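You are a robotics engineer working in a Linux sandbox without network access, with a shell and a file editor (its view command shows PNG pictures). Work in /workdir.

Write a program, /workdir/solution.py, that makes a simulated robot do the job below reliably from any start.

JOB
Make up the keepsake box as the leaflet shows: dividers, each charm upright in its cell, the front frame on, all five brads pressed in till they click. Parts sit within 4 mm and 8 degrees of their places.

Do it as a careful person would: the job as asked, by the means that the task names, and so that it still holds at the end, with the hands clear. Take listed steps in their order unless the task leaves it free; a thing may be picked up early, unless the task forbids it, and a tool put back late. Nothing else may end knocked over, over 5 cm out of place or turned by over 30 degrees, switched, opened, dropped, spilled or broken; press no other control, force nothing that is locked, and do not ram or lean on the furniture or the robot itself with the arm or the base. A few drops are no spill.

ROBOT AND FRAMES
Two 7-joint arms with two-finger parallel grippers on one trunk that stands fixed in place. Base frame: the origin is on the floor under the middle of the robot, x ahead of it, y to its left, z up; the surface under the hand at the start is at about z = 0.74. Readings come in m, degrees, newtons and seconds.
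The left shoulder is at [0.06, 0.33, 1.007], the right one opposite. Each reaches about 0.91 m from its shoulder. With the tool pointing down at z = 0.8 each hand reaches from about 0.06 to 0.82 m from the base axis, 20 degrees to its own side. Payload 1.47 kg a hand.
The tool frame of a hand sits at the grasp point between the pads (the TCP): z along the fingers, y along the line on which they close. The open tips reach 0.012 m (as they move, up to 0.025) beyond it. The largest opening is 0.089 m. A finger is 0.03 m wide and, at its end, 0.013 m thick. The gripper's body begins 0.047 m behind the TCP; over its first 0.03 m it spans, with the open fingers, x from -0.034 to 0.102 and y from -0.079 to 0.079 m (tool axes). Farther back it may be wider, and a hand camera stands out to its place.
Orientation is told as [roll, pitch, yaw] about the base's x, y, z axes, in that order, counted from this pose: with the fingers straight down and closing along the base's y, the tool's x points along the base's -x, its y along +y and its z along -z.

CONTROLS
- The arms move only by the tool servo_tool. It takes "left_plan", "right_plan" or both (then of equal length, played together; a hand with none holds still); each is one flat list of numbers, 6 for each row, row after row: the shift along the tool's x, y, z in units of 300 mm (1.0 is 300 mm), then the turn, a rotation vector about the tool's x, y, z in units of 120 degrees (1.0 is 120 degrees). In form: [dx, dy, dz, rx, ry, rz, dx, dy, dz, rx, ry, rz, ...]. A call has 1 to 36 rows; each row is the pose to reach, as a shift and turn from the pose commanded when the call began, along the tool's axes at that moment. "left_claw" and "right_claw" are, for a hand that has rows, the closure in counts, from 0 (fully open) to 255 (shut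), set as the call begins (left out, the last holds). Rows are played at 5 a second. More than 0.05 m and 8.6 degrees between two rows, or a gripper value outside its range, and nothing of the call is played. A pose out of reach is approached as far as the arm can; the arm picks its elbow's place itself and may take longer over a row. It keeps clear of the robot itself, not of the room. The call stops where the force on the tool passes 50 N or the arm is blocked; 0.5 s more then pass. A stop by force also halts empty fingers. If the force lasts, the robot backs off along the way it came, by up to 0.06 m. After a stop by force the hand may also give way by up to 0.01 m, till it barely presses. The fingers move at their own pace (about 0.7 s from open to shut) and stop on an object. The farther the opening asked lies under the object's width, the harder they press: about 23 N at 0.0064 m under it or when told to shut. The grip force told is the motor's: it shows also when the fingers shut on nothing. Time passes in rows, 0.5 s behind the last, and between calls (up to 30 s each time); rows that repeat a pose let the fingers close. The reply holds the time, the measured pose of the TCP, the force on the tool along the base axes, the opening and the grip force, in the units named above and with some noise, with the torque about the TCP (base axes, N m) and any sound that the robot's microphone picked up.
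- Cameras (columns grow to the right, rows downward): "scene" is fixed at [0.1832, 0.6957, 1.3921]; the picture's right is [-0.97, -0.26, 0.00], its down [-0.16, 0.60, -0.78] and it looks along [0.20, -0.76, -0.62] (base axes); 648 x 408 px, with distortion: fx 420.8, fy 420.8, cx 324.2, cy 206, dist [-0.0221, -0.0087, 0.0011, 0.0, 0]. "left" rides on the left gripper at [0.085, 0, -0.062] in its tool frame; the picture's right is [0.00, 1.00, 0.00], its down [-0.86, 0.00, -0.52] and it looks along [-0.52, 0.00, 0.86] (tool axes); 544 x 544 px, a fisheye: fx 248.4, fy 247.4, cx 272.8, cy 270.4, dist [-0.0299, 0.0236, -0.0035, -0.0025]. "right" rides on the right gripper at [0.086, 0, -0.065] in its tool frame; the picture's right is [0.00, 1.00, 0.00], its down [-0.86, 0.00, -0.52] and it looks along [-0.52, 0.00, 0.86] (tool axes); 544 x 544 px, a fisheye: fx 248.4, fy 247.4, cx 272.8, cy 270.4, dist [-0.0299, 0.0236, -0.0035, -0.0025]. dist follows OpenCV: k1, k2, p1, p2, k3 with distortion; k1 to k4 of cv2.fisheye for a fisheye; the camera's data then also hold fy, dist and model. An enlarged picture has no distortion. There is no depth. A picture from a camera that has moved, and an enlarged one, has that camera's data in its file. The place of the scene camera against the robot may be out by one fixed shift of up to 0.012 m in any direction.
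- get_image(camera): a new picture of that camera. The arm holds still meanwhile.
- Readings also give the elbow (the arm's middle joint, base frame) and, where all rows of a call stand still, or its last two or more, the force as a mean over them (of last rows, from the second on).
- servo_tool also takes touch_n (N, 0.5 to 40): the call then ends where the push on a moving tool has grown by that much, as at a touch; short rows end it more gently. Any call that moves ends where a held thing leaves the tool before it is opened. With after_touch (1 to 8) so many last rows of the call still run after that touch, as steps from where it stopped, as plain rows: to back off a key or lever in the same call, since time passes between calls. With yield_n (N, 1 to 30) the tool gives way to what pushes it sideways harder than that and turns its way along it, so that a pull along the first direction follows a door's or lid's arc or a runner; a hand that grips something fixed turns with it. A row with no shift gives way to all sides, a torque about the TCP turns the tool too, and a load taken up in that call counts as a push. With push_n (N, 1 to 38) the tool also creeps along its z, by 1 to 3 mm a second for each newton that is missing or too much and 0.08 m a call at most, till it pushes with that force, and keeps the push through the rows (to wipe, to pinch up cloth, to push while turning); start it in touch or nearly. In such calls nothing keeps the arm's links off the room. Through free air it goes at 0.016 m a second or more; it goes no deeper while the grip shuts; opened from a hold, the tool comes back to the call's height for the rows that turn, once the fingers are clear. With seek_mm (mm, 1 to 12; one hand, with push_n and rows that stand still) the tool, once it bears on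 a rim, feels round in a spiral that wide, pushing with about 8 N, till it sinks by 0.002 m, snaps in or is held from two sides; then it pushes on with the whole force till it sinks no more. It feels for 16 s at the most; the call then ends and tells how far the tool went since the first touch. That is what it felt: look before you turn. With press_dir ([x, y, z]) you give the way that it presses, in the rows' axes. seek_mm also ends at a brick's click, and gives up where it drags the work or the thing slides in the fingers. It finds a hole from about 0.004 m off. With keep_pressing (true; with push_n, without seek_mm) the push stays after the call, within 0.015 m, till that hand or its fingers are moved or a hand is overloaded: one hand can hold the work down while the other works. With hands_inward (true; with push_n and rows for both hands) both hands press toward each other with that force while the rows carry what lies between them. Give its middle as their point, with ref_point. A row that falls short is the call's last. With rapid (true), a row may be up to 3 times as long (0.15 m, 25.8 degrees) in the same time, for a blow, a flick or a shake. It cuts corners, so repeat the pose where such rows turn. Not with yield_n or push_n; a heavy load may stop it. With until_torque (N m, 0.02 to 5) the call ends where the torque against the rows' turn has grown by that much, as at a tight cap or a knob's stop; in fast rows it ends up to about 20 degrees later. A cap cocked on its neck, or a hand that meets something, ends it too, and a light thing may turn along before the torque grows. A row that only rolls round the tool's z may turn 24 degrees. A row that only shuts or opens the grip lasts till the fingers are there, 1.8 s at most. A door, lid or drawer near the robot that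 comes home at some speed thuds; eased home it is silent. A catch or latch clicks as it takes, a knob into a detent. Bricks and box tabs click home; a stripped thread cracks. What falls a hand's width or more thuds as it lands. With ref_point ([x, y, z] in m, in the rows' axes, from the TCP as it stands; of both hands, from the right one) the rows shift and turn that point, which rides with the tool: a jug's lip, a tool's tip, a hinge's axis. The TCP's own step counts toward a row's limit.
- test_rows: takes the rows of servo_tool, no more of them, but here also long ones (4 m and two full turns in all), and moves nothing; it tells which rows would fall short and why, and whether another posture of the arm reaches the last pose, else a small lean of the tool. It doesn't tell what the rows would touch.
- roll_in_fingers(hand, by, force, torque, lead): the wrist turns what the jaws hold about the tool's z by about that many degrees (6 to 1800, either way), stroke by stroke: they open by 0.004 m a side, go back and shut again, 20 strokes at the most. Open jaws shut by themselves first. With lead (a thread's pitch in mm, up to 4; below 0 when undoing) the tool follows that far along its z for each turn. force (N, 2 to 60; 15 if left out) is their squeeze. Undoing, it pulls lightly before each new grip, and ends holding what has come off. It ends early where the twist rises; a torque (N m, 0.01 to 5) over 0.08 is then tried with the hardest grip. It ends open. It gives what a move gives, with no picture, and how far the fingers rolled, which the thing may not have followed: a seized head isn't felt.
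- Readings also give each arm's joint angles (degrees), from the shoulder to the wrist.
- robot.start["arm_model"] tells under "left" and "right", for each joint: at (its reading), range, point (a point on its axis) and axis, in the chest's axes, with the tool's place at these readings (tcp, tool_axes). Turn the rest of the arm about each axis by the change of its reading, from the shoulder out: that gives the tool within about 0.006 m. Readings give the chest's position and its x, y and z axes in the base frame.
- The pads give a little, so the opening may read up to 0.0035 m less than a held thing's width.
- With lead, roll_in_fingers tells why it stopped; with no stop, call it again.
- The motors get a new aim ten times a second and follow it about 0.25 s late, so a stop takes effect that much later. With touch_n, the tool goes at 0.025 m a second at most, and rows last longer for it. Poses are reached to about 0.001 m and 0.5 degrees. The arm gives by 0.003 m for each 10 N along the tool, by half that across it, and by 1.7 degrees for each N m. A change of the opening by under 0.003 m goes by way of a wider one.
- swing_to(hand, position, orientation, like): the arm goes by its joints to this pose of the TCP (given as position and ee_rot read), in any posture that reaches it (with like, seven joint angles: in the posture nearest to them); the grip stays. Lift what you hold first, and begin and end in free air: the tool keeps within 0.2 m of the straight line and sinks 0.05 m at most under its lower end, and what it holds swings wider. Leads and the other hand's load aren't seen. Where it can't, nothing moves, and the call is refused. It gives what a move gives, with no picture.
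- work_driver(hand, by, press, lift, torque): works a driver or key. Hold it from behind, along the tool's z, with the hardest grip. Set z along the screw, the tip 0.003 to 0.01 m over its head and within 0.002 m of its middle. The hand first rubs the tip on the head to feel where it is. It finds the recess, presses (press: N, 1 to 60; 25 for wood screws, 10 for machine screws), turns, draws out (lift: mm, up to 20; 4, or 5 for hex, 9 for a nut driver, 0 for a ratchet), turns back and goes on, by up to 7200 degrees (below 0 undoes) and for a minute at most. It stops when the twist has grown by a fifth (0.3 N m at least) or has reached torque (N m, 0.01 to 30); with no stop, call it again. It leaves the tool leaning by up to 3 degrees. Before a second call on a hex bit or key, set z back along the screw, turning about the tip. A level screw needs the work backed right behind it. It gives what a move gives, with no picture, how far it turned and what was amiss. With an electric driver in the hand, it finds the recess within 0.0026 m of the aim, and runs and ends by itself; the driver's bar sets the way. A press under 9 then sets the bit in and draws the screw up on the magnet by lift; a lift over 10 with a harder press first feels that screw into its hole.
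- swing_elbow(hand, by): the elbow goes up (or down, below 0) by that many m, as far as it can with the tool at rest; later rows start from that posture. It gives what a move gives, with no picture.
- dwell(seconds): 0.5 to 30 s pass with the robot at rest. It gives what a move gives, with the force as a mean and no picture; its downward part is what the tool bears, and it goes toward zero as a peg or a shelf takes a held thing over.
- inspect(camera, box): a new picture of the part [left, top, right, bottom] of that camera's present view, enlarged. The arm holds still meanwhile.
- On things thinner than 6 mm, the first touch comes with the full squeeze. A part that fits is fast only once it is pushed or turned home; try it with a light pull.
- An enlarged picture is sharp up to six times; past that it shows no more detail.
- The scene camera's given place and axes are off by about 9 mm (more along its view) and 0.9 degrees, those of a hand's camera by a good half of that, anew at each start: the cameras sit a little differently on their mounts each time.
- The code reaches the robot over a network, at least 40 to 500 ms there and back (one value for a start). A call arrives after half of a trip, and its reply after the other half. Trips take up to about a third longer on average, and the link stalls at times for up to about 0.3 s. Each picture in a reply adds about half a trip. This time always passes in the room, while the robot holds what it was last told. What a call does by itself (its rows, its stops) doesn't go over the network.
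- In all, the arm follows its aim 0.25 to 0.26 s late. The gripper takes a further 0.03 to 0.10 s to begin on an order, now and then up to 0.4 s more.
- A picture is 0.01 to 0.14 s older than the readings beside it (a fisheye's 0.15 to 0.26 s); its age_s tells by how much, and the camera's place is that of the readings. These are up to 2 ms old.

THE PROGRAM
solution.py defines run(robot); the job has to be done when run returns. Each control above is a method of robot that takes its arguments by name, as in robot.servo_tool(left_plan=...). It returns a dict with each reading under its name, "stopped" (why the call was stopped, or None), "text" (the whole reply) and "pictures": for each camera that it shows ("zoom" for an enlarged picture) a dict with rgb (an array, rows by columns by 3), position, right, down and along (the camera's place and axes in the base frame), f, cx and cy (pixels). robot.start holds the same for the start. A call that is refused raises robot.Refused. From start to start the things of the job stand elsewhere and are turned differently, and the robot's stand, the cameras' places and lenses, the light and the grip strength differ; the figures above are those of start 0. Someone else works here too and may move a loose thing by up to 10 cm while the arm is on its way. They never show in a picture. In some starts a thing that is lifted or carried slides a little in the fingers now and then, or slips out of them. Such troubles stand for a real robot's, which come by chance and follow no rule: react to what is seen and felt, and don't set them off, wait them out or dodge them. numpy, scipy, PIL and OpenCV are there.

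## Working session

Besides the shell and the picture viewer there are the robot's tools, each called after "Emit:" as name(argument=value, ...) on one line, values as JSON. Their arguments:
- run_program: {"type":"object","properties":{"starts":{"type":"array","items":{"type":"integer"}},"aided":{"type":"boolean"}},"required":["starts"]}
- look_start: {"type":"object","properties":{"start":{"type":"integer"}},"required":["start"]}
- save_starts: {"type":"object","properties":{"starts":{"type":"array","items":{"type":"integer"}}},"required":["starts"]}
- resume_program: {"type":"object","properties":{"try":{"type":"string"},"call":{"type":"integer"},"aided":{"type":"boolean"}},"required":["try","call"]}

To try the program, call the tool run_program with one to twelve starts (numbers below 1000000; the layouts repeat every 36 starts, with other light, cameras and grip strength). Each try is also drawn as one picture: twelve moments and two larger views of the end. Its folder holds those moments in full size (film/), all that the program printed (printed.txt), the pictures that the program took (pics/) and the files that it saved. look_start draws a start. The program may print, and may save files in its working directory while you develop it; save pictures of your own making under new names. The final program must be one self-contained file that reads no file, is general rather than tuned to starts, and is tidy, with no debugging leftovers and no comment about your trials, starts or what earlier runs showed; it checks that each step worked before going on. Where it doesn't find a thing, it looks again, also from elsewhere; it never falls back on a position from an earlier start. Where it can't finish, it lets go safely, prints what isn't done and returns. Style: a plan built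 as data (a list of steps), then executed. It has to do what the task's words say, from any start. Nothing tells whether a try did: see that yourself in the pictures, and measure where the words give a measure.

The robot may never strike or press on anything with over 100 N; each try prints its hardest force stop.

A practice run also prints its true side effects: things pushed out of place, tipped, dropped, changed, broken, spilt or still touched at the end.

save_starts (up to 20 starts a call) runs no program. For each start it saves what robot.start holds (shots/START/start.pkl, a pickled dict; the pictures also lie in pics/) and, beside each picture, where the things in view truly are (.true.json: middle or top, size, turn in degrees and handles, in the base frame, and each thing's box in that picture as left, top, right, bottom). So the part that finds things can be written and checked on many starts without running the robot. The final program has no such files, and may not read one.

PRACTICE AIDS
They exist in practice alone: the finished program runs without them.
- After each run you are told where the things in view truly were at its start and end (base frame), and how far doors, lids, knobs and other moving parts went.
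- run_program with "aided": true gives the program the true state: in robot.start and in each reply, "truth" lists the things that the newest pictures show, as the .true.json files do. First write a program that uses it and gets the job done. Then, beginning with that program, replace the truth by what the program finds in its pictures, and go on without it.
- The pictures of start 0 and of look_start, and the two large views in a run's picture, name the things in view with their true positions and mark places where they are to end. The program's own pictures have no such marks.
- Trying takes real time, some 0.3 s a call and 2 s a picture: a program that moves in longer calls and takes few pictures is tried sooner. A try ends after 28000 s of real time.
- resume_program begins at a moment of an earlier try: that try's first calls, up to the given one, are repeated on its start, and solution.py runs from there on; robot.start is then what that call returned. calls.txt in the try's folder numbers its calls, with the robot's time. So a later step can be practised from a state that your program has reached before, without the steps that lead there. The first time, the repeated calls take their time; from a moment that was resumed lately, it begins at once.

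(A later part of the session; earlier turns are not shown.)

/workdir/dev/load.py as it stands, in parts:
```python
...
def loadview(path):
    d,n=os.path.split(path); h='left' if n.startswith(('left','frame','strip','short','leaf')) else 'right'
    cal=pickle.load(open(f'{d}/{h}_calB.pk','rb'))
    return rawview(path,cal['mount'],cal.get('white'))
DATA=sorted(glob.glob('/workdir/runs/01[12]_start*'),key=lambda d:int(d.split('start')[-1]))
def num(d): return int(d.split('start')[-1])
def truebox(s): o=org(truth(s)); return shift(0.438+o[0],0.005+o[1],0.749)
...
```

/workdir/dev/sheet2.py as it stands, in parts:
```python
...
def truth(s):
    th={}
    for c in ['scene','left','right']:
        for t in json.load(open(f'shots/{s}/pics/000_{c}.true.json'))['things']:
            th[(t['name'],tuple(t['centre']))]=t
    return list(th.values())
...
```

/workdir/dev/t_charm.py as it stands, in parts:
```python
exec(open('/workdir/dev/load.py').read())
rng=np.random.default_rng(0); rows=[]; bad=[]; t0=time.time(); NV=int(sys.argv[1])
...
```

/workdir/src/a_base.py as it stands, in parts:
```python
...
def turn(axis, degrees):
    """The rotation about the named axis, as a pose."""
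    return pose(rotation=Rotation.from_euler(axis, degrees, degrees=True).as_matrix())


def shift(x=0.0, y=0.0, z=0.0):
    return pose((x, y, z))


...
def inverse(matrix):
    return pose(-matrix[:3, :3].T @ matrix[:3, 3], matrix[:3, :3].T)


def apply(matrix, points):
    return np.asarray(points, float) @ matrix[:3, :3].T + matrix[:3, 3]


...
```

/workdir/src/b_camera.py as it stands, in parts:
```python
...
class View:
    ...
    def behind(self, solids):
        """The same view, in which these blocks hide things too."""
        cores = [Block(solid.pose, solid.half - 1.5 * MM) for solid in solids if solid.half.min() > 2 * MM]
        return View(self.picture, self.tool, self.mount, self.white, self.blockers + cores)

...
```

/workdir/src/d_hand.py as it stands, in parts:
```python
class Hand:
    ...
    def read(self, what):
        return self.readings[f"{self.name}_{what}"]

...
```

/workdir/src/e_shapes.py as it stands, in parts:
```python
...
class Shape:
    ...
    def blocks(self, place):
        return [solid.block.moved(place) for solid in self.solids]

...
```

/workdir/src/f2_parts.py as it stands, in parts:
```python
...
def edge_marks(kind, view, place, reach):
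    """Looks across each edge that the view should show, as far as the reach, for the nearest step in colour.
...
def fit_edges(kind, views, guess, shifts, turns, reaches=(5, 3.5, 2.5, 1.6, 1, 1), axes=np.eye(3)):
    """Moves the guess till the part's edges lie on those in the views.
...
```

View /workdir/view/c.png

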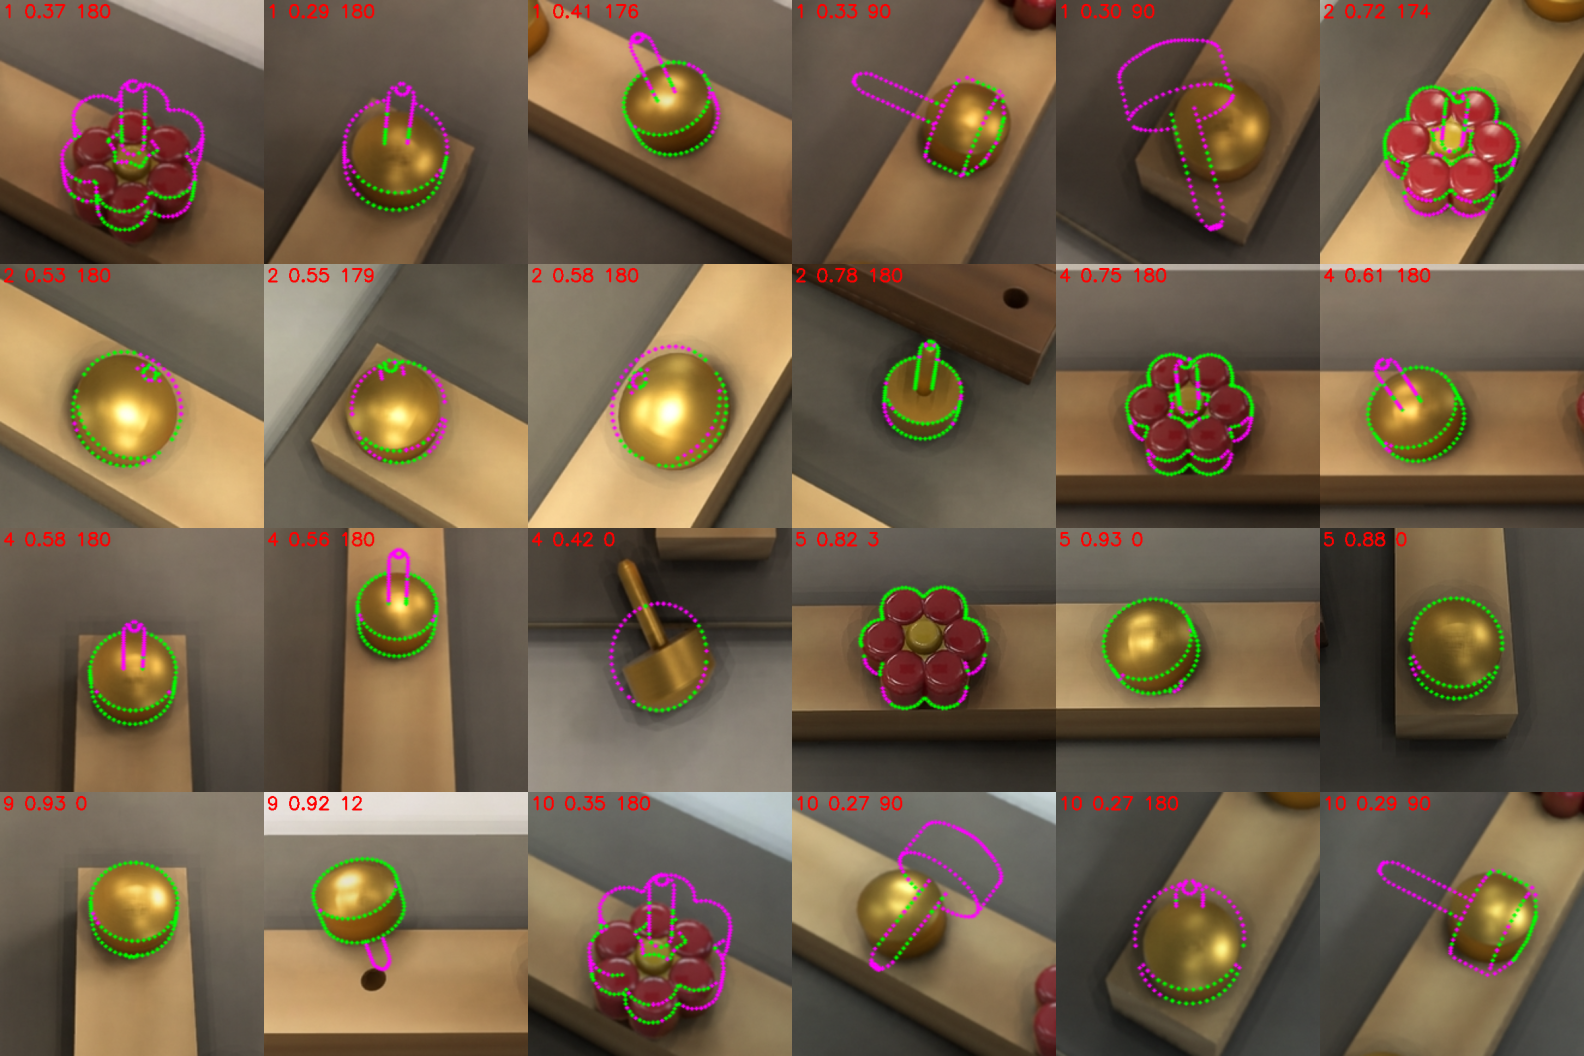

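```bash
cd /workdir; cat > dev/t_dim.py <<'EOF'
exec(open('/workdir/dev/load.py').read())
for kind,ys in ((BRASS_BRAD,(-.047,.047)),(FLOWER_BRAD,(0,))):
  R={}
  for d in DATA:
    s=num(d)
    for y in ys:
      P=truebox(s)@shift(-.157,.241+y,.022)@turn('z',30)
      vs=[loadview(f'{d}/strip1_{j}.pkl').behind(STRIP.blocks(truebox(s)@shift(-.157,.241,0))) for j in range(2)]
      f=fit_edges(kind,vs,P,(1,1,.01),.01,(1.6,1,1)); P=f.place
      if f.agreement<.5: continue
      for v in vs:
        p,a,o,c=edge_marks(kind,v,P,1.5*MM); l=apply(inverse(P),p)*1000; al=a@P[:3,:3]
        for q,aa,oo,cc in zip(l,al,o,c):
            R.setdefault((round(q[2],1),int(np.sign(round(aa[2]*3)))),[]).append((oo*1000,cc,aa[2]))
  print(kind.name)
  for k in sorted(R):
    r=np.array(R[k]); g=r[r[:,1]>.25]
    if len(g)>40: print(k,len(r),len(g),np.percentile(g[:,0],[15,50,85]).round(2),'az %.2f'%g[:,2].mean(),'clear %.2f'%r[:,1].mean())
R={}; kind=SHORT_DIVIDER
for d in DATA:
    s=num(d); vs=[loadview(f'{d}/short_{j}.pkl') for j in range(2)]
    for x in (-.139,-.181):
      P=fit_edges(kind,vs,truebox(s)@shift(x,0,0)@turn('z',90),(1,1,.01),(.01,.01,1),(1.6,1,1)).place
      for v in vs:
        p,a,o,c=edge_marks(kind,v,P,1.5*MM); l=apply(inverse(P),p)*1000; al=a@P[:3,:3]
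        for q,aa,oo,cc in zip(l,al,o,c):
            R.setdefault((round(q[2],1),abs(q[0])>74.4,int(np.sign(round(aa[2]*3)))),[]).append((oo*1000,cc,aa[2]))
for k in sorted(R):
    r=np.array(R[k]); g=r[r[:,1]>.25]
    if len(g)>20: print(k,len(r),len(g),np.percentile(g[:,0],[15,50,85]).round(2),'az %.2f'%g[:,2].mean(),'clear %.2f'%r[:,1].mean())
EOF
python3 dev/t_dim.py
```

```text
brass brad
(np.float64(-0.0), -1) 628 628 [0.01 0.11 0.27] az -0.36 clear 0.90
(np.float64(-0.0), 0) 400 399 [-0.61 -0.12  0.15] az -0.07 clear 0.82
(np.float64(0.6), 0) 63 63 [-0.59 -0.19  0.08] az -0.00 clear 0.81
(np.float64(1.7), 0) 63 63 [-0.46 -0.16  0.09] az -0.00 clear 0.86
(np.float64(2.9), 0) 65 65 [-0.36 -0.13  0.06] az -0.00 clear 0.94
(np.float64(4.0), 0) 65 65 [-0.26 -0.12  0.06] az -0.00 clear 0.97
(np.float64(5.1), 0) 65 65 [-0.23 -0.04  0.11] az -0.00 clear 0.97
(np.float64(6.3), 0) 65 65 [-0.18  0.    0.17] az -0.00 clear 0.97
(np.float64(7.4), 0) 66 66 [-0.19 -0.01  0.14] az -0.00 clear 0.98
(np.float64(8.0), -1) 642 606 [-0.29 -0.06  0.15] az -0.38 clear 0.86
(np.float64(8.0), 0) 450 435 [-0.31 -0.04  0.17] az 0.06 clear 0.92
(np.float64(8.0), 1) 886 885 [-0.37 -0.18 -0.03] az 0.39 clear 0.94
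flower brad
(np.float64(-0.0), -1) 652 336 [-1.33  0.    0.2 ] az -0.27 clear 0.55
(np.float64(0.0), 0) 292 258 [-1.14 -0.5   0.19] az -0.07 clear 0.81
(np.float64(3.0), 0) 61 61 [-0.23 -0.05  0.15] az 0.00 clear 0.88
(np.float64(4.1), 0) 59 59 [-0.18  0.04  0.15] az -0.00 clear 0.96
(np.float64(5.3), 0) 73 73 [-0.17  0.06  0.22] az 0.00 clear 0.96
(np.float64(6.5), 0) 75 75 [-0.13  0.05  0.17] az 0.00 clear 0.99
(np.float64(7.7), 0) 76 76 [-0.17 -0.05  0.14] az 0.00 clear 0.99
(np.float64(8.3), 0) 240 240 [-0.13  0.05  0.26] az 0.09 clear 0.95
(np.float64(8.3), 1) 1026 1026 [-0.23 -0.08  0.11] az 0.34 clear 0.96
(np.float64(-0.0), np.False_, -1) 2573 2571 [-0.08  0.15  0.39] az -0.33 clear 0.82
(np.float64(0.0), np.False_, 0) 559 559 [-0.13  0.11  0.57] az -0.06 clear 0.85
(np.float64(0.0), np.True_, 0) 30 30 [-0.08  0.24  0.55] az -0.01 clear 0.99
(np.float64(0.9), np.False_, 0) 96 80 [-1.09 -0.05  0.37] az 0.00 clear 0.73
(np.float64(0.9), np.True_, 0) 70 70 [-0.12 -0.01  0.15] az -0.00 clear 0.92
(np.float64(2.6), np.False_, 0) 102 89 [-0.74  0.19  0.53] az 0.00 clear 0.81
(np.float64(2.6), np.True_, 0) 71 71 [-0.11  0.03  0.14] az -0.00 clear 0.94
(np.float64(4.4), np.False_, 0) 108 105 [-0.04  0.21  0.51] az -0.00 clear 0.88
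(np.float64(4.4), np.True_, 0) 71 71 [-0.09  0.02  0.16] az -0.00 clear 0.95
(np.float64(6.1), np.False_, 0) 117 117 [-0.05  0.27  0.54] az -0.00 clear 0.87
(np.float64(6.1), np.True_, 0) 71 71 [-0.12  0.03  0.15] az -0.00 clear 0.94
(np.float64(7.0), np.False_, -1) 240 240 [0.08 0.26 0.94] az -0.34 clear 0.77
(np.float64(7.0), np.False_, 0) 36 36 [-0.07  0.12  0.47] az -0.02 clear 0.98
(np.float64(7.9), np.True_, 0) 71 71 [-0.16  0.    0.15] az -0.00 clear 0.93
(np.float64(9.6), np.True_, 0) 71 71 [-0.13  0.04  0.17] az -0.00 clear 0.94
(np.float64(11.4), np.True_, 0) 71 70 [-0.26 -0.03  0.11] az -0.00 clear 0.93
(np.float64(13.1), np.True_, 0) 72 71 [-0.3  -0.14  0.06] az -0.00 clear 0.92
(np.float64(14.0), np.False_, -1) 2800 2753 [-0.1   0.04  0.26] az -0.35 clear 0.84
(np.float64(14.0), np.False_, 0) 1260 1260 [0.04 0.31 0.58] az 0.02 clear 0.88
(np.float64(14.0), np.False_, 1) 2800 2792 [0.03 0.19 0.35] az 0.37 clear 0.96
(np.float64(14.0), np.True_, 0) 48 48 [-0.05  0.13  0.4 ] az 0.03 clear 0.96
(np.float64(14.0), np.True_, 1) 234 231 [-0.12  0.05  0.2 ] az 0.46 clear 0.90
```

```bash
cd /workdir; grep -rh -i "snap\|heard\|stopped" runs/00*/printed.txt | cut -c1-420 | sort | uniq | head -30; echo; grep -l snap runs/*/printed.txt; cat dev/t_plan.py; cat dev/ex7.py | head -60
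```

```text
0 0.0888 [0.4435, 0.249, 0.7612] [0.9, 0.0, 0.6] stopped in row 21 (left hand): the force on the tool changed by as much as was asked; the commanded pose now lies on the row's line, as far along as the tool got
120 0.0469 [0.4429, 0.2479, 0.7724] [-0.6, -0.4, 1.5] stopped in row 8 (left hand): the force on the tool changed by as much as was asked; the commanded pose now lies on the row's line, as far along as the tool got
160 0.0328 [0.4433, 0.2474, 0.7737] [0.1, 0.1, 0.3] stopped in row 8 (left hand): the force on the tool changed by as much as was asked; the commanded pose now lies on the row's line, as far along as the tool got
200 0.0187 [0.4429, 0.2473, 0.7743] [-0.8, -0.7, -0.6] stopped in row 7 (left hand): the force on the tool changed by as much as was asked; the commanded pose now lies on the row's line, as far along as the tool got
230 0.0077 [0.4436, 0.2485, 0.7741] [-1.0, 0.1, -0.3] stopped in row 8 (left hand): the force on the tool changed by as much as was asked; the commanded pose now lies on the row's line, as far along as the tool got
255 0.0 [0.4426, 0.2479, 0.7734] [0.3, -0.3, -0.2] stopped in row 8 (left hand): the force on the tool changed by as much as was asked; the commanded pose now lies on the row's line, as far along as the tool got
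60 0.0682 [0.4429, 0.2477, 0.7684] [-0.3, -0.5, 0.0] stopped in row 11 (left hand): the force on the tool changed by as much as was asked; the commanded pose now lies on the row's line, as far along as the tool got
dict_keys(['stopped', 'text', 'time', 'left_position', 'left_ee_rot', 'left_ft_force', 'left_mean force', 'left_wrist_torque', 'left_width', 'left_gripper_force', 'left_joint angles', 'left_elbow', 'right_position', 'right_ee_rot', 'right_ft_force', 'right_mean force', 'right_wrist_torque', 'right_width', 'right_gripper_force', 'right_joint angles', 'right_elbow', "left joints allow a turn about the tool's z of", 'ch
stopped in row 5 (right hand): it sank and bears again, or is held from two sides; the commanded pose is now the measured one
{'stopped': None, 'text': 'left hand would fall short: row 1, 2, 3 (row 1: joint 7 at its end (1 is at the shoulder); short by 0.235 m and 0.0 degrees; another posture of the arm reaches the last pose)', 'left hand would fall short': 'row 1, 2, 3 (row 1: joint 7 at its end (1 is at the shoulder); short by 0.235 m and 0.0 degrees; another posture of the arm reaches the last pose)', 'pictures': {}}

runs/010_start0/printed.txt
import time;t=time.time()
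exec(open('/workdir/dev/load.py').read())
print('load',time.time()-t,[ (len(s.edges),[np.isfinite(p.costs).sum() for p in s.pinches]) for s in (LONG,CHARM,FRAME,BRASS,FLOWER)])
CH=['blue snowflake','yellow balloon','green bird','pink cat','red heart','cream birdcage','teal key','purple flower','orange camera']
def tpose(t,shape):
    R=turn('z',t['yaw']+90+(90 if shape is SHORT else 0))
    return pose(t['centre'])@R@pose(-shape.middle-(np.array([0,0,1*MM]) if shape is CHARM else 0))
if __name__=='__main__':
  for s in map(int,sys.argv[1:]):
    d=pickle.load(open(f'shots/{s}/start.pkl','rb')); T=truth(s); o=org(T); r=Fake(); r.start=d
    hands=[Hand(r,h,dict(d)) for h in ('left','right')]
    box=shift(0.4385+o[0],0.005+o[1],0.749)
    loose=[]; steps=[]
    for nm,sh,goals in [('long divider',LONG,[shift(x*CELL_PITCH[0]/2,0,BOX_FLOOR) for x in (1,-1)]),('short divider',SHORT,[shift(0,y*CELL_PITCH[1]/2,BOX_FLOOR) for y in (1,-1)])]+[(c+' mount',CHARM,[shift((1-i//3)*CELL_PITCH[0],(1-i%3)*CELL_PITCH[1],BOX_FLOOR)]) for i,c in enumerate(CH)]+[('front frame',FRAME,[shift(z=FRAME_SEAT)])]:
        ts=[t for t in T if t['name']==nm]
        for t,g in zip(ts,goals):
            p=tpose(t,sh)
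            if t['tilt'] not in (0,180): p=raised(p,0.003)
            steps.append([nm,sh,p,box@g])
    strip=box@shift(-0.1575,0.241,0)
    for y,hole,sh in ((0,0,FLOWER),(-0.094,2,BRASS),(-0.047,4,BRASS),(0.047,1,BRASS),(0.094,3,BRASS)):
        steps.append(['brad',sh,strip@shift(0,y,0.022),box@shift(*HOLES[hole],FRAME_TOP)])
    out=[];t0=time.time()
    for i,(nm,sh,p,g) in enumerate(steps):
        obs=furniture(box)+BOX.blocks(box)+STRIP.blocks(strip)+[b for j,(n2,s2,p2,g2) in enumerate(steps) if j!=i for b in s2.blocks(g2 if j<i else p2)]
        m=choose_move(hands,sh,p,g,obs,lambda:[],(0,0))
        if m is None: out.append(nm[:4]+':NONE'); continue
        put=m.goal@inverse(m.held); tip=apply(inverse(m.held),[0,0,tip_reach(m.width)])/MM
        lift=next(l for l in range(0,9) if clearance([raised(put,l*MM)],finger_balls(m.width,PUT_PLAY),obs)[0]>0)
        out.append(f"{nm[:4]}:{m.hand.name[0]}{slant(m.pick):.0f}/z{tip[2]:.0f}+{lift}")
    print(s,'dx%.2f dy%.2f'%tuple(o[:2]),*out,'%.0fs'%(time.time()-t0))
def snd(rep): return [l for l in rep['text'].split('\n') if not l.startswith(('left_','right_','chest','time','left joints','right joints'))]
def run(robot):
    st=pickle.load(open('/workdir/shots/0/start.pkl','rb')) if 'arm_model' not in robot.start else robot.start
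    rd=dict(st); rd.update(robot.start); L=Hand(robot,'left',rd); R=Hand(robot,'right',rd); L.claw=255
    bx,by=0.4385,0.005
    go(R,T(0.32,-0.55,1.05,90))
    L.glide(T(bx,by+0.093,0.88,0)); L.glide(T(bx,by+0.093,0.81,0),0.015)
    rep=L.glide(T(bx,by+0.093,0.785,0),0.002,touch_n=3); say(L,'touch'); print(snd(rep)); save(L.look(),'f0'); tr(rd,'front frame')
    rep=L.play([L.aim]*5,push_n=8,seek_mm=2); say(L,'seek'); print(snd(rep)); save(L.look(),'f1'); tr(rd,'front frame')
    L.grip(0.032); L.glide(raised(L.aim,0.1)); save(L.look(),'f2'); tr(rd,'front frame')
    for k,(y0,hx,hy,tilt) in enumerate([(0.152,-0.0818,0.0938,0),(0.199,0.0818,0.0938,-30)]):
        def G(x,y,z):  # head bottom at z
            return pose([x,y,z+0.0012+np.sin(np.radians(abs(tilt)))*0.015])@turn('z',0)@turn('y',tilt)@TOOL_DOWN@shift(x=0,z=-0.0253)@ (np.eye(4))
        L.set_opening(0.03)
        g=pose([0.281,y0,0.7714+0.005])@turn('z',90)@turn('y',tilt)@TOOL_DOWN@shift(x=0.0 if tilt==0 else 0.0,z=-0.0253+0.004) if tilt==0 else pose([0.281,y0,0.7714+0.005])@turn('z',90)@turn('y',tilt)@TOOL_DOWN@shift(x=-0.008*np.sign(tilt)*-1,z=-0.0253+0.001)
        go(L,raised(g,0.06)); L.play([L.aim]); L.glide(g,0.01,touch_n=3); say(L,'at'); L.grip(0); say(L,'grip')
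        off=shift(bx+hx-0.281,by+hy-y0,0)
        L.glide(raised(g,0.06),0.008); say(L,'lift'); save(L.look_closely([L.tool[:3,3]-[0,0,0.03]]),f'b{k}')
        L.glide(raised(off@g,0.06)); L.glide(raised(off@g,0.036),0.01)
        rep=L.glide(raised(off@g,0.011),0.002,touch_n=3); say(L,'touch'); print(snd(rep), 'rel',L.tool[2,3]-g[2,3])
        down=(L.tool[:3,:3].T@-UP).tolist()
        rep=L.play([L.aim]*5,push_n=25,seek_mm=2,press_dir=down); say(L,'seek'); print(snd(rep),'rel',L.tool[2,3]-g[2,3])
        save(L.look_closely([L.tool[:3,3]-[0,0,0.03]]),f'bi{k}')
        L.grip(0.026); L.glide(raised(L.aim,0.05)); L.look(); tr(rd,'brass brad')
        L.set_opening(0); L.glide(T(bx+hx,by+hy,0.83,90)); L.grip(0)
        rep=L.glide(T(bx+hx,by+hy,0.80,90),0.002,touch_n=3); say(L,'top'); print(snd(rep))
        rep=L.play([L.aim]*8,push_n=30); say(L,'press'); print(snd(rep))
        L.glide(raised(L.aim,0.05)); L.look(); tr(rd,'brass brad')
```

```bash
cd /workdir; cut -c1-330 runs/010_start0/printed.txt | head -50
```

```text
touch [0.4397, 0.0987, 0.8001] [-0.6, 0.2, -0.1] w 0.0236 F [-1.4, -0.4, 0.9] T [-0.18, 0.11, -0.01] g 22.7 |  []
["stopped in row 8 (left hand): the force on the tool changed by as much as was asked; the commanded pose now lies on the row's line, as far along as the tool got"]
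   truth [([0.439, 0.005, 0.774], -90.0, 0, [0.766, 0.782])]
seek [0.4394, 0.097, 0.7982] [-0.1, -0.1, 1.0] w 0.0236 F [2.6, 3.3, 6.8] T [0.11, 0.16, -0.08] g 23.4 |  []
['the left tool went since the first touch: [-0.0002, -0.0016, -0.0017]']
   truth [([0.441, 0.003, 0.774], -89.0, 0, [0.766, 0.782])]
   truth [([0.441, 0.003, 0.774], -89.0, 0, [0.766, 0.782])]
at [0.282, 0.152, 0.7986] [0.0, -0.2, 89.9] w 0.0302 F [-0.8, 0.4, -0.4] T [-0.01, -0.01, 0.0] g 0.1 |  []
grip [0.2818, 0.152, 0.7985] [0.0, -0.2, 89.9] w 0.0177 F [-1.6, 0.1, -0.2] T [-0.04, 0.0, 0.0] g 23.3 |  []
lift [0.2812, 0.152, 0.8589] [-0.1, -0.2, 89.9] w 0.0177 F [0.3, 0.8, -0.6] T [0.02, 0.0, -0.02] g 23.1 |  []
touch [0.3568, 0.0991, 0.8291] [0.0, -0.2, 89.9] w 0.0177 F [-0.6, -0.2, 0.0] T [0.01, -0.03, 0.01] g 23.1 |  []
["stopped in row 4 (left hand): the force on the tool changed by as much as was asked; the commanded pose now lies on the row's line, as far along as the tool got"] rel 0.031399999999999983
seek [0.3559, 0.0984, 0.8073] [-0.1, 0.2, 91.2] w 0.018 F [-1.4, 0.6, 0.8] T [0.02, -0.03, 0.01] g 23.4 |  []
['the left tool went since the first touch: [-0.0012, 0.0, -0.0218]', 'heard: snap', 'stopped in row 5 (left hand): it sank and bears again, or is held from two sides; the commanded pose is now the measured one'] rel 0.009600000000000053
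   truth [([0.281, 0.34, 0.766], -90.0, 0, [0.751, 0.781]), ([0.281, 0.293, 0.766], -90.0, 0, [0.751, 0.781])]
top [0.3573, 0.0985, 0.8181] [0.0, 0.1, 90.3] w 0.0002 F [-0.3, -0.1, 0.7] T [0.0, 0.01, -0.03] g 18.7 |  []
["stopped in row 8 (left hand): the force on the tool changed by as much as was asked; the commanded pose now lies on the row's line, as far along as the tool got"]
press [0.3586, 0.0972, 0.8174] [-0.2, 0.3, 90.3] w 0.0002 F [-8.6, 6.9, 29.6] T [0.18, 0.29, -0.01] g 17.2 |  []
[]
   truth [([0.281, 0.34, 0.766], -90.0, 0, [0.751, 0.781]), ([0.281, 0.293, 0.766], -90.0, 0, [0.751, 0.781])]
at [0.2809, 0.1946, 0.7991] [-0.1, -30.2, 89.9] w 0.0299 F [-0.6, -0.6, -0.7] T [0.02, -0.02, -0.02] g 0.1 |  []
grip [0.2806, 0.1946, 0.7993] [-0.1, -30.1, 89.9] w 0.0176 F [0.2, 0.6, -0.4] T [0.01, 0.0, 0.0] g 23.2 |  []
lift [0.2809, 0.1933, 0.8621] [-0.2, -30.1, 89.9] w 0.0176 F [0.2, 0.1, 0.3] T [-0.01, -0.02, 0.02] g 22.5 |  []
touch [0.5203, 0.0934, 0.8129] [-0.2, -30.2, 89.9] w 0.0176 F [1.0, 1.0, 0.1] T [0.02, 0.0, 0.0] g 23.0 |  []
[] rel 0.011455582688038146
seek [0.521, 0.0936, 0.8113] [0.3, -29.9, 89.8] w 0.0176 F [-0.8, 0.7, 0.5] T [0.0, -0.03, 0.04] g 23.0 |  []
['the left tool went since the first touch: [0.0004, 0.0001, -0.0005]', 'stopped in row 5 (left hand): it sank and bears again, or is held from two sides; the commanded pose is now the measured one'] rel 0.009855582688038211
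   truth [([0.281, 0.34, 0.766], -90.0, 0, [0.751, 0.781]), ([0.281, 0.293, 0.766], -90.0, 0, [0.751, 0.781])]
top [0.5214, 0.0987, 0.8179] [0.2, 0.0, 89.8] w 0.0 F [-0.4, 0.2, 1.1] T [0.02, 0.04, 0.0] g 17.5 |  []
['heard: snap', "stopped in row 7 (left hand): the force on the tool changed by as much as was asked; the commanded pose now lies on the row's line, as far along as the tool got"]
press [0.5233, 0.098, 0.8173] [-0.3, 0.1, 89.7] w 0.0 F [-10.3, 5.0, 29.4] T [0.13, 0.25, -0.02] g 16.8 |  []
[]
   truth [([0.281, 0.34, 0.766], -90.0, 0, [0.751, 0.781]), ([0.281, 0.293, 0.766], -90.0, 0, [0.751, 0.781])]
```

```bash
cd /workdir; python3 - <<'EOF'
exec(open('/workdir/dev/load.py').read())
P=np.array([np.array(t['centre'])-truebox(s)[:3,3] for s in range(36) for t in truth(s) if 'mount' in t['name']])
print(P.min(0),P.max(0)); 
img=np.full((130,70),' ')
for p in P: img[int((0.2-p[1])*100)//2, int((p[0]+.26)*100)]='o'
print('\n'.join('%5.2f '%(0.2-i*.02)+''.join(r) for i,r in enumerate(img[:38])))
d=pickle.load(open('shots/0/start.pkl','rb')); print(d['arm_model']['left']['range'])
print([np.round(pickle.load(open(f'shots/{s}/start.pkl','rb'))['left_position'],2).tolist() for s in (0,1,2,14,20,33)])
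EOF
```

```text
[-0.221 -0.466  0.004] [0.256 0.133 0.013]
 0.20                                                                       
 0.18                                                                       
 0.16                                                                       
 0.14     o                                                                 
 0.12                                                                       
 0.10                                                                       
 0.08                                                                       
 0.06                                                                       
 0.04                                                                       
 0.02                                                                       
 0.00                                                                       
-0.02                                                                       
-0.04                                                                       
-0.06                                                                       
-0.08                                                                       
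-0.10    o                                                                  
-0.12                                                                       
-0.14                 oooo   ooooooo  ooo o                                 
-0.16                  oo o    ooo  oo ooo                                  
-0.18                 o o      oo o   o o                                   
-0.20                 o o              oo                                   
-0.22                 o o oo  ooooo  o                   o                  
-0.24                 ooo oo o  o   oooo      o oooo o                      
-0.26                ooooo o o o  o  o  o   o o o oo ooo                    
-0.28                    o      oo o   o    o o     o oo                    
-0.30                  o    oooo oo o o    o oo   o oo oo                   
-0.32                   o  ooooooooo o o  o  oo oo     o                    
-0.34                o   o                oo  o   o  o  o                   
-0.36       o oooo  o o  o     o o o  o oo o  o  o                          
-0.38          oo o              o           o                              
-0.40         o o    oo o o      ooo o o   oo   o   o                       
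-0.42           oo oooooo ooo ooo o  ooooo    oo                            
-0.44                  o  o o   oo oooo o                                   
-0.46                          o         o  o                               
-0.48                                                                       
-0.50                                                                       
-0.52                                                                       
-0.54                                                                       
[[-175.0, 175.0], [-116.0, 118.0], [-175.0, 175.0], [-3.0, 181.0], [-175.0, 175.0], [-95.0, 178.0], [-175.0, 175.0]]
[[0.39, 0.03, 1.1], [0.39, 0.05, 1.1], [0.46, -0.03, 1.09], [0.44, 0.14, 1.06], [0.46, 0.02, 1.06], [0.5, -0.02, 1.05]]
```

```bash
cd /workdir; ls; ls src dev; wc -l src/*; cat src/a_base.py src/b_camera.py
```

```text
dev
pics
runs
shots
solution.py
src
start0
view
dev:
build.sh
c0.npy
c0r.npy
c0z.npy
cal1.py
cal2.py
crops.pk
data1.py
ex1.py
ex2.py
ex3.py
ex4.py
ex5.py
ex6.py
ex7.py
exh.py
icons.pk
icons12.txt
icons13.txt
icons18.txt
k1.py
lib0.py
load.py
mont.py
o1.py
o2.py
o3.py
o4.py
o5.py
o6.py
pk.py
pv.py
recal.py
sheet.py
sheet2.py
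stats.py
t_b0.py
t_big.py
t_box.py
t_brad.py
t_charm.py
t_dim.py
t_icon.py
t_icon2.py
t_icon3.py
t_icon4.py
t_plan.py
t_surv.py

src:
a_base.py
b_camera.py
c_arm.py
d_hand.py
e_shapes.py
f1_vision.py
f2_parts.py
f3_kinds.py
g_room.py
h_planner.py
  122 src/a_base.py
   99 src/b_camera.py
  112 src/c_arm.py
  117 src/d_hand.py
  188 src/e_shapes.py
   99 src/f1_vision.py
  252 src/f2_parts.py
   39 src/f3_kinds.py
   93 src/g_room.py
   79 src/h_planner.py
 1200 total
"""Makes up the keepsake box: dividers, charms, front frame and brads, in the leaflet's order.

Lengths are in metres. Poses are 4 x 4 matrices in the base frame. A part's own frame has its origin in the middle of
its underside (a brad's: under its head) and, once the part is in the box, the box's axes: x toward the hanger, z up.
"""
import itertools
from dataclasses import dataclass, field, replace

import cv2
import numpy as np
from scipy.optimize import least_squares
from scipy.spatial import ConvexHull
from scipy.spatial.transform import Rotation

MM = 0.001
UP = np.array([0.0, 0.0, 1.0])


class Trouble(Exception):
    """An action did not work out; the step that it belongs to may be tried again."""


# ---------------------------------------------------------------------------------------------------------- geometry

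def pose(position=(0, 0, 0), rotation=None):
    matrix = np.eye(4)
    matrix[:3, 3] = position
    if rotation is not None:
        matrix[:3, :3] = rotation
    return matrix


def turn(axis, degrees):
    """The rotation about the named axis, as a pose."""
    return pose(rotation=Rotation.from_euler(axis, degrees, degrees=True).as_matrix())


def shift(x=0.0, y=0.0, z=0.0):
    return pose((x, y, z))


def nudge(vector):
    """The pose for a shift and a rotation vector (radians)."""
    return pose(vector[:3], Rotation.from_rotvec(vector[3:6]).as_matrix())


def inverse(matrix):
    return pose(-matrix[:3, :3].T @ matrix[:3, 3], matrix[:3, :3].T)


def apply(matrix, points):
    return np.asarray(points, float) @ matrix[:3, :3].T + matrix[:3, 3]


def unit(vectors):
    vectors = np.asarray(vectors, float)
    return vectors / np.maximum(np.linalg.norm(vectors, axis=-1, keepdims=True), 1e-12)


def gap(first, second):
    """How far two poses are apart: metres and degrees."""
    angle = Rotation.from_matrix(first[:3, :3].T @ second[:3, :3]).magnitude()
    return np.linalg.norm(first[:3, 3] - second[:3, 3]), np.degrees(angle)


def lean(matrix):
    """The angle in degrees between a pose's z axis and the vertical."""
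    return np.degrees(np.arccos(np.clip(matrix[2, 2], -1, 1)))


def heading(matrix):
    return np.degrees(np.arctan2(matrix[1, 0] - matrix[0, 1], matrix[0, 0] + matrix[1, 1]))


def between(first, second, share):
    rotation = Rotation.from_matrix(first[:3, :3].T @ second[:3, :3]).as_rotvec()
    return pose(first[:3, 3] + share * (second[:3, 3] - first[:3, 3]),
                first[:3, :3] @ Rotation.from_rotvec(share * rotation).as_matrix())


def raised(matrix, height):
    return shift(z=height) @ matrix


@dataclass
class Block:
    """A cuboid: the pose of its middle and its half sizes."""
    pose: np.ndarray
    half: np.ndarray

    def moved(self, matrix):
        return Block(matrix @ self.pose, self.half)

    def corners(self):
        return apply(self.pose, np.array(list(itertools.product((-1, 1), repeat=3))) * self.half)

    def distance(self, points):
        """The signed distance of points from the surface."""
        return self.distance_within(np.moveaxis((points - self.pose[:3, 3]) @ self.pose[:3, :3], -1, 0))

    def distance_within(self, coordinates):
        """The same for points given as the arrays of their x, y and z in the cuboid's own frame."""
        x, y, z = (np.abs(values) - float(half) for values, half in zip(coordinates, self.half))
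        outside = np.sqrt(np.maximum(x, 0) ** 2 + np.maximum(y, 0) ** 2 + np.maximum(z, 0) ** 2)
        return outside + np.minimum(np.maximum(np.maximum(x, y), z), 0)

    def hides(self, points, eye, margin=0.0):
        """Whether the cuboid, grown by the margin, lies between each point and the eye."""
        start = (points - self.pose[:3, 3]) @ self.pose[:3, :3]
        way = (eye - points) @ self.pose[:3, :3]
        way = np.where(np.abs(way) < 1e-9, 1e-9, way)
        near, far = (-self.half - margin - start) / way, (self.half + margin - start) / way
        enter, leave = np.minimum(near, far).max(axis=-1), np.maximum(near, far).min(axis=-1)
        return (enter < leave) & (leave > 0) & (enter < 1)


def block(x, y, z):
    """The cuboid with these ranges, given in millimetres."""
    ranges = np.sort(np.array([x, y, z], float), axis=1) * MM
    return Block(pose(ranges.mean(axis=1)), (ranges[:, 1] - ranges[:, 0]) / 2)


# ----------------------------------------------------------------------------------------------------------- pictures

def tones(rgb, white):
    """Colours as a log brightness and two log ratios that give the hue (their angle) and its depth (their length)."""
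    logs = np.log(np.asarray(rgb, np.float32) / white.astype(np.float32) + 0.03)
    return logs @ np.array([[0.333, 0.333, 0.333], [0.816, -0.408, -0.408], [0, 0.707, -0.707]], np.float32).T


class View:
    """A picture from a hand's camera, with the tool's pose and the camera's pose in the tool frame (its mount)."""

    def __init__(self, picture, tool, mount, white, blockers):
        self.picture, self.tool, self.white, self.blockers = picture, tool, white, blockers
        self.rgb = np.ascontiguousarray(picture["rgb"])
        self.focal = np.array([picture["f"], picture.get("fy", picture["f"])])
        self.centre = np.array([picture["cx"], picture["cy"]])
        self.fisheye = picture.get("model") == "fisheye"
        self.dist = picture.get("dist")
        self.size = np.array(self.rgb.shape[1::-1])
        self.remount(mount)

    def remount(self, mount):
        self.mount, self.pose = mount, self.tool @ mount
        self.eye = self.pose[:3, 3]

    def behind(self, solids):
        """The same view, in which these blocks hide things too."""
        cores = [Block(solid.pose, solid.half - 1.5 * MM) for solid in solids if solid.half.min() > 2 * MM]
        return View(self.picture, self.tool, self.mount, self.white, self.blockers + cores)

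    def _bend(self, angle):
        return 1 + sum(k * angle ** (2 * n + 2) for n, k in enumerate(self.dist))

    def project(self, points):
        local = (np.asarray(points, float) - self.eye) @ self.pose[:3, :3]
        side, depth = local[..., :2], local[..., 2:]
        if self.fisheye:
            radius = np.maximum(np.linalg.norm(side, axis=-1, keepdims=True), 1e-12)
            angle = np.arctan2(radius, depth)
            flat = side / radius * angle * self._bend(np.minimum(angle, 1.4))
        else:
            flat = side / np.maximum(depth, 1e-3)
        return flat * self.focal + self.centre

    def rays(self, pixels):
        flat = (np.asarray(pixels, float) - self.centre) / self.focal
        if self.fisheye:
            bent = angle = np.maximum(np.linalg.norm(flat, axis=-1, keepdims=True), 1e-12)
            for _ in range(6):
                angle = bent / self._bend(np.minimum(angle, 1.4))
            local = np.concatenate([flat / bent * np.sin(angle), np.cos(angle)], axis=-1)
        else:
            local = np.concatenate([flat, np.ones_like(flat[..., :1])], axis=-1)
        return unit(local) @ self.pose[:3, :3].T

    def on_level(self, pixels, height):
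        """Where the pixels' rays meet the level plane at that height."""
        rays = self.rays(pixels)
        return self.eye + rays * (height - self.eye[2]) / np.minimum(rays[..., 2:], -1e-6)

    def grain(self, points):
        """The size of a pixel at the points."""
        return np.linalg.norm(np.mean(points, axis=0) - self.eye) / self.focal[0]

    def shows(self, points, border=4):
        """Whether the points lie in the picture and are not behind the hand."""
        points = np.asarray(points, float)
        pixels = self.project(points)
        seen = ((pixels >= border) & (pixels < self.size - 1 - border)).all(axis=-1)
        if self.fisheye:
            seen &= np.linalg.norm(pixels - self.centre, axis=-1) < self.size.min() / 2 - 8 - border
        for blocker in self.blockers:
            seen &= ~blocker.hides(points, self.eye)
        return seen

    def sample(self, pixels, image=None):
        """The image's values at an (n, m, 2) array of pixels."""
        image = self.rgb if image is None else image
        return cv2.remap(image, np.asarray(pixels, np.float32), None, cv2.INTER_LINEAR,
                         borderMode=cv2.BORDER_REPLICATE).astype(np.float32)


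class Chart:
    """A true-to-scale grid on the xy plane of a pose. Rows run against x and columns against y."""

    def __init__(self, plane, half, step):
        self.plane, self.step = plane, step
        self.reach = np.round(np.broadcast_to(half, 2) / step).astype(int)
        self.shape = tuple(2 * self.reach + 1)
        self.points = self.point(np.stack(np.indices(self.shape), axis=-1))

    def point(self, cells):
        flat = (self.reach - np.asarray(cells, float)) * self.step
        return apply(self.plane, np.concatenate([flat, np.zeros_like(flat[..., :1])], axis=-1))

    def draw(self, view, image=None):
        return view.sample(view.project(self.points), image)
```

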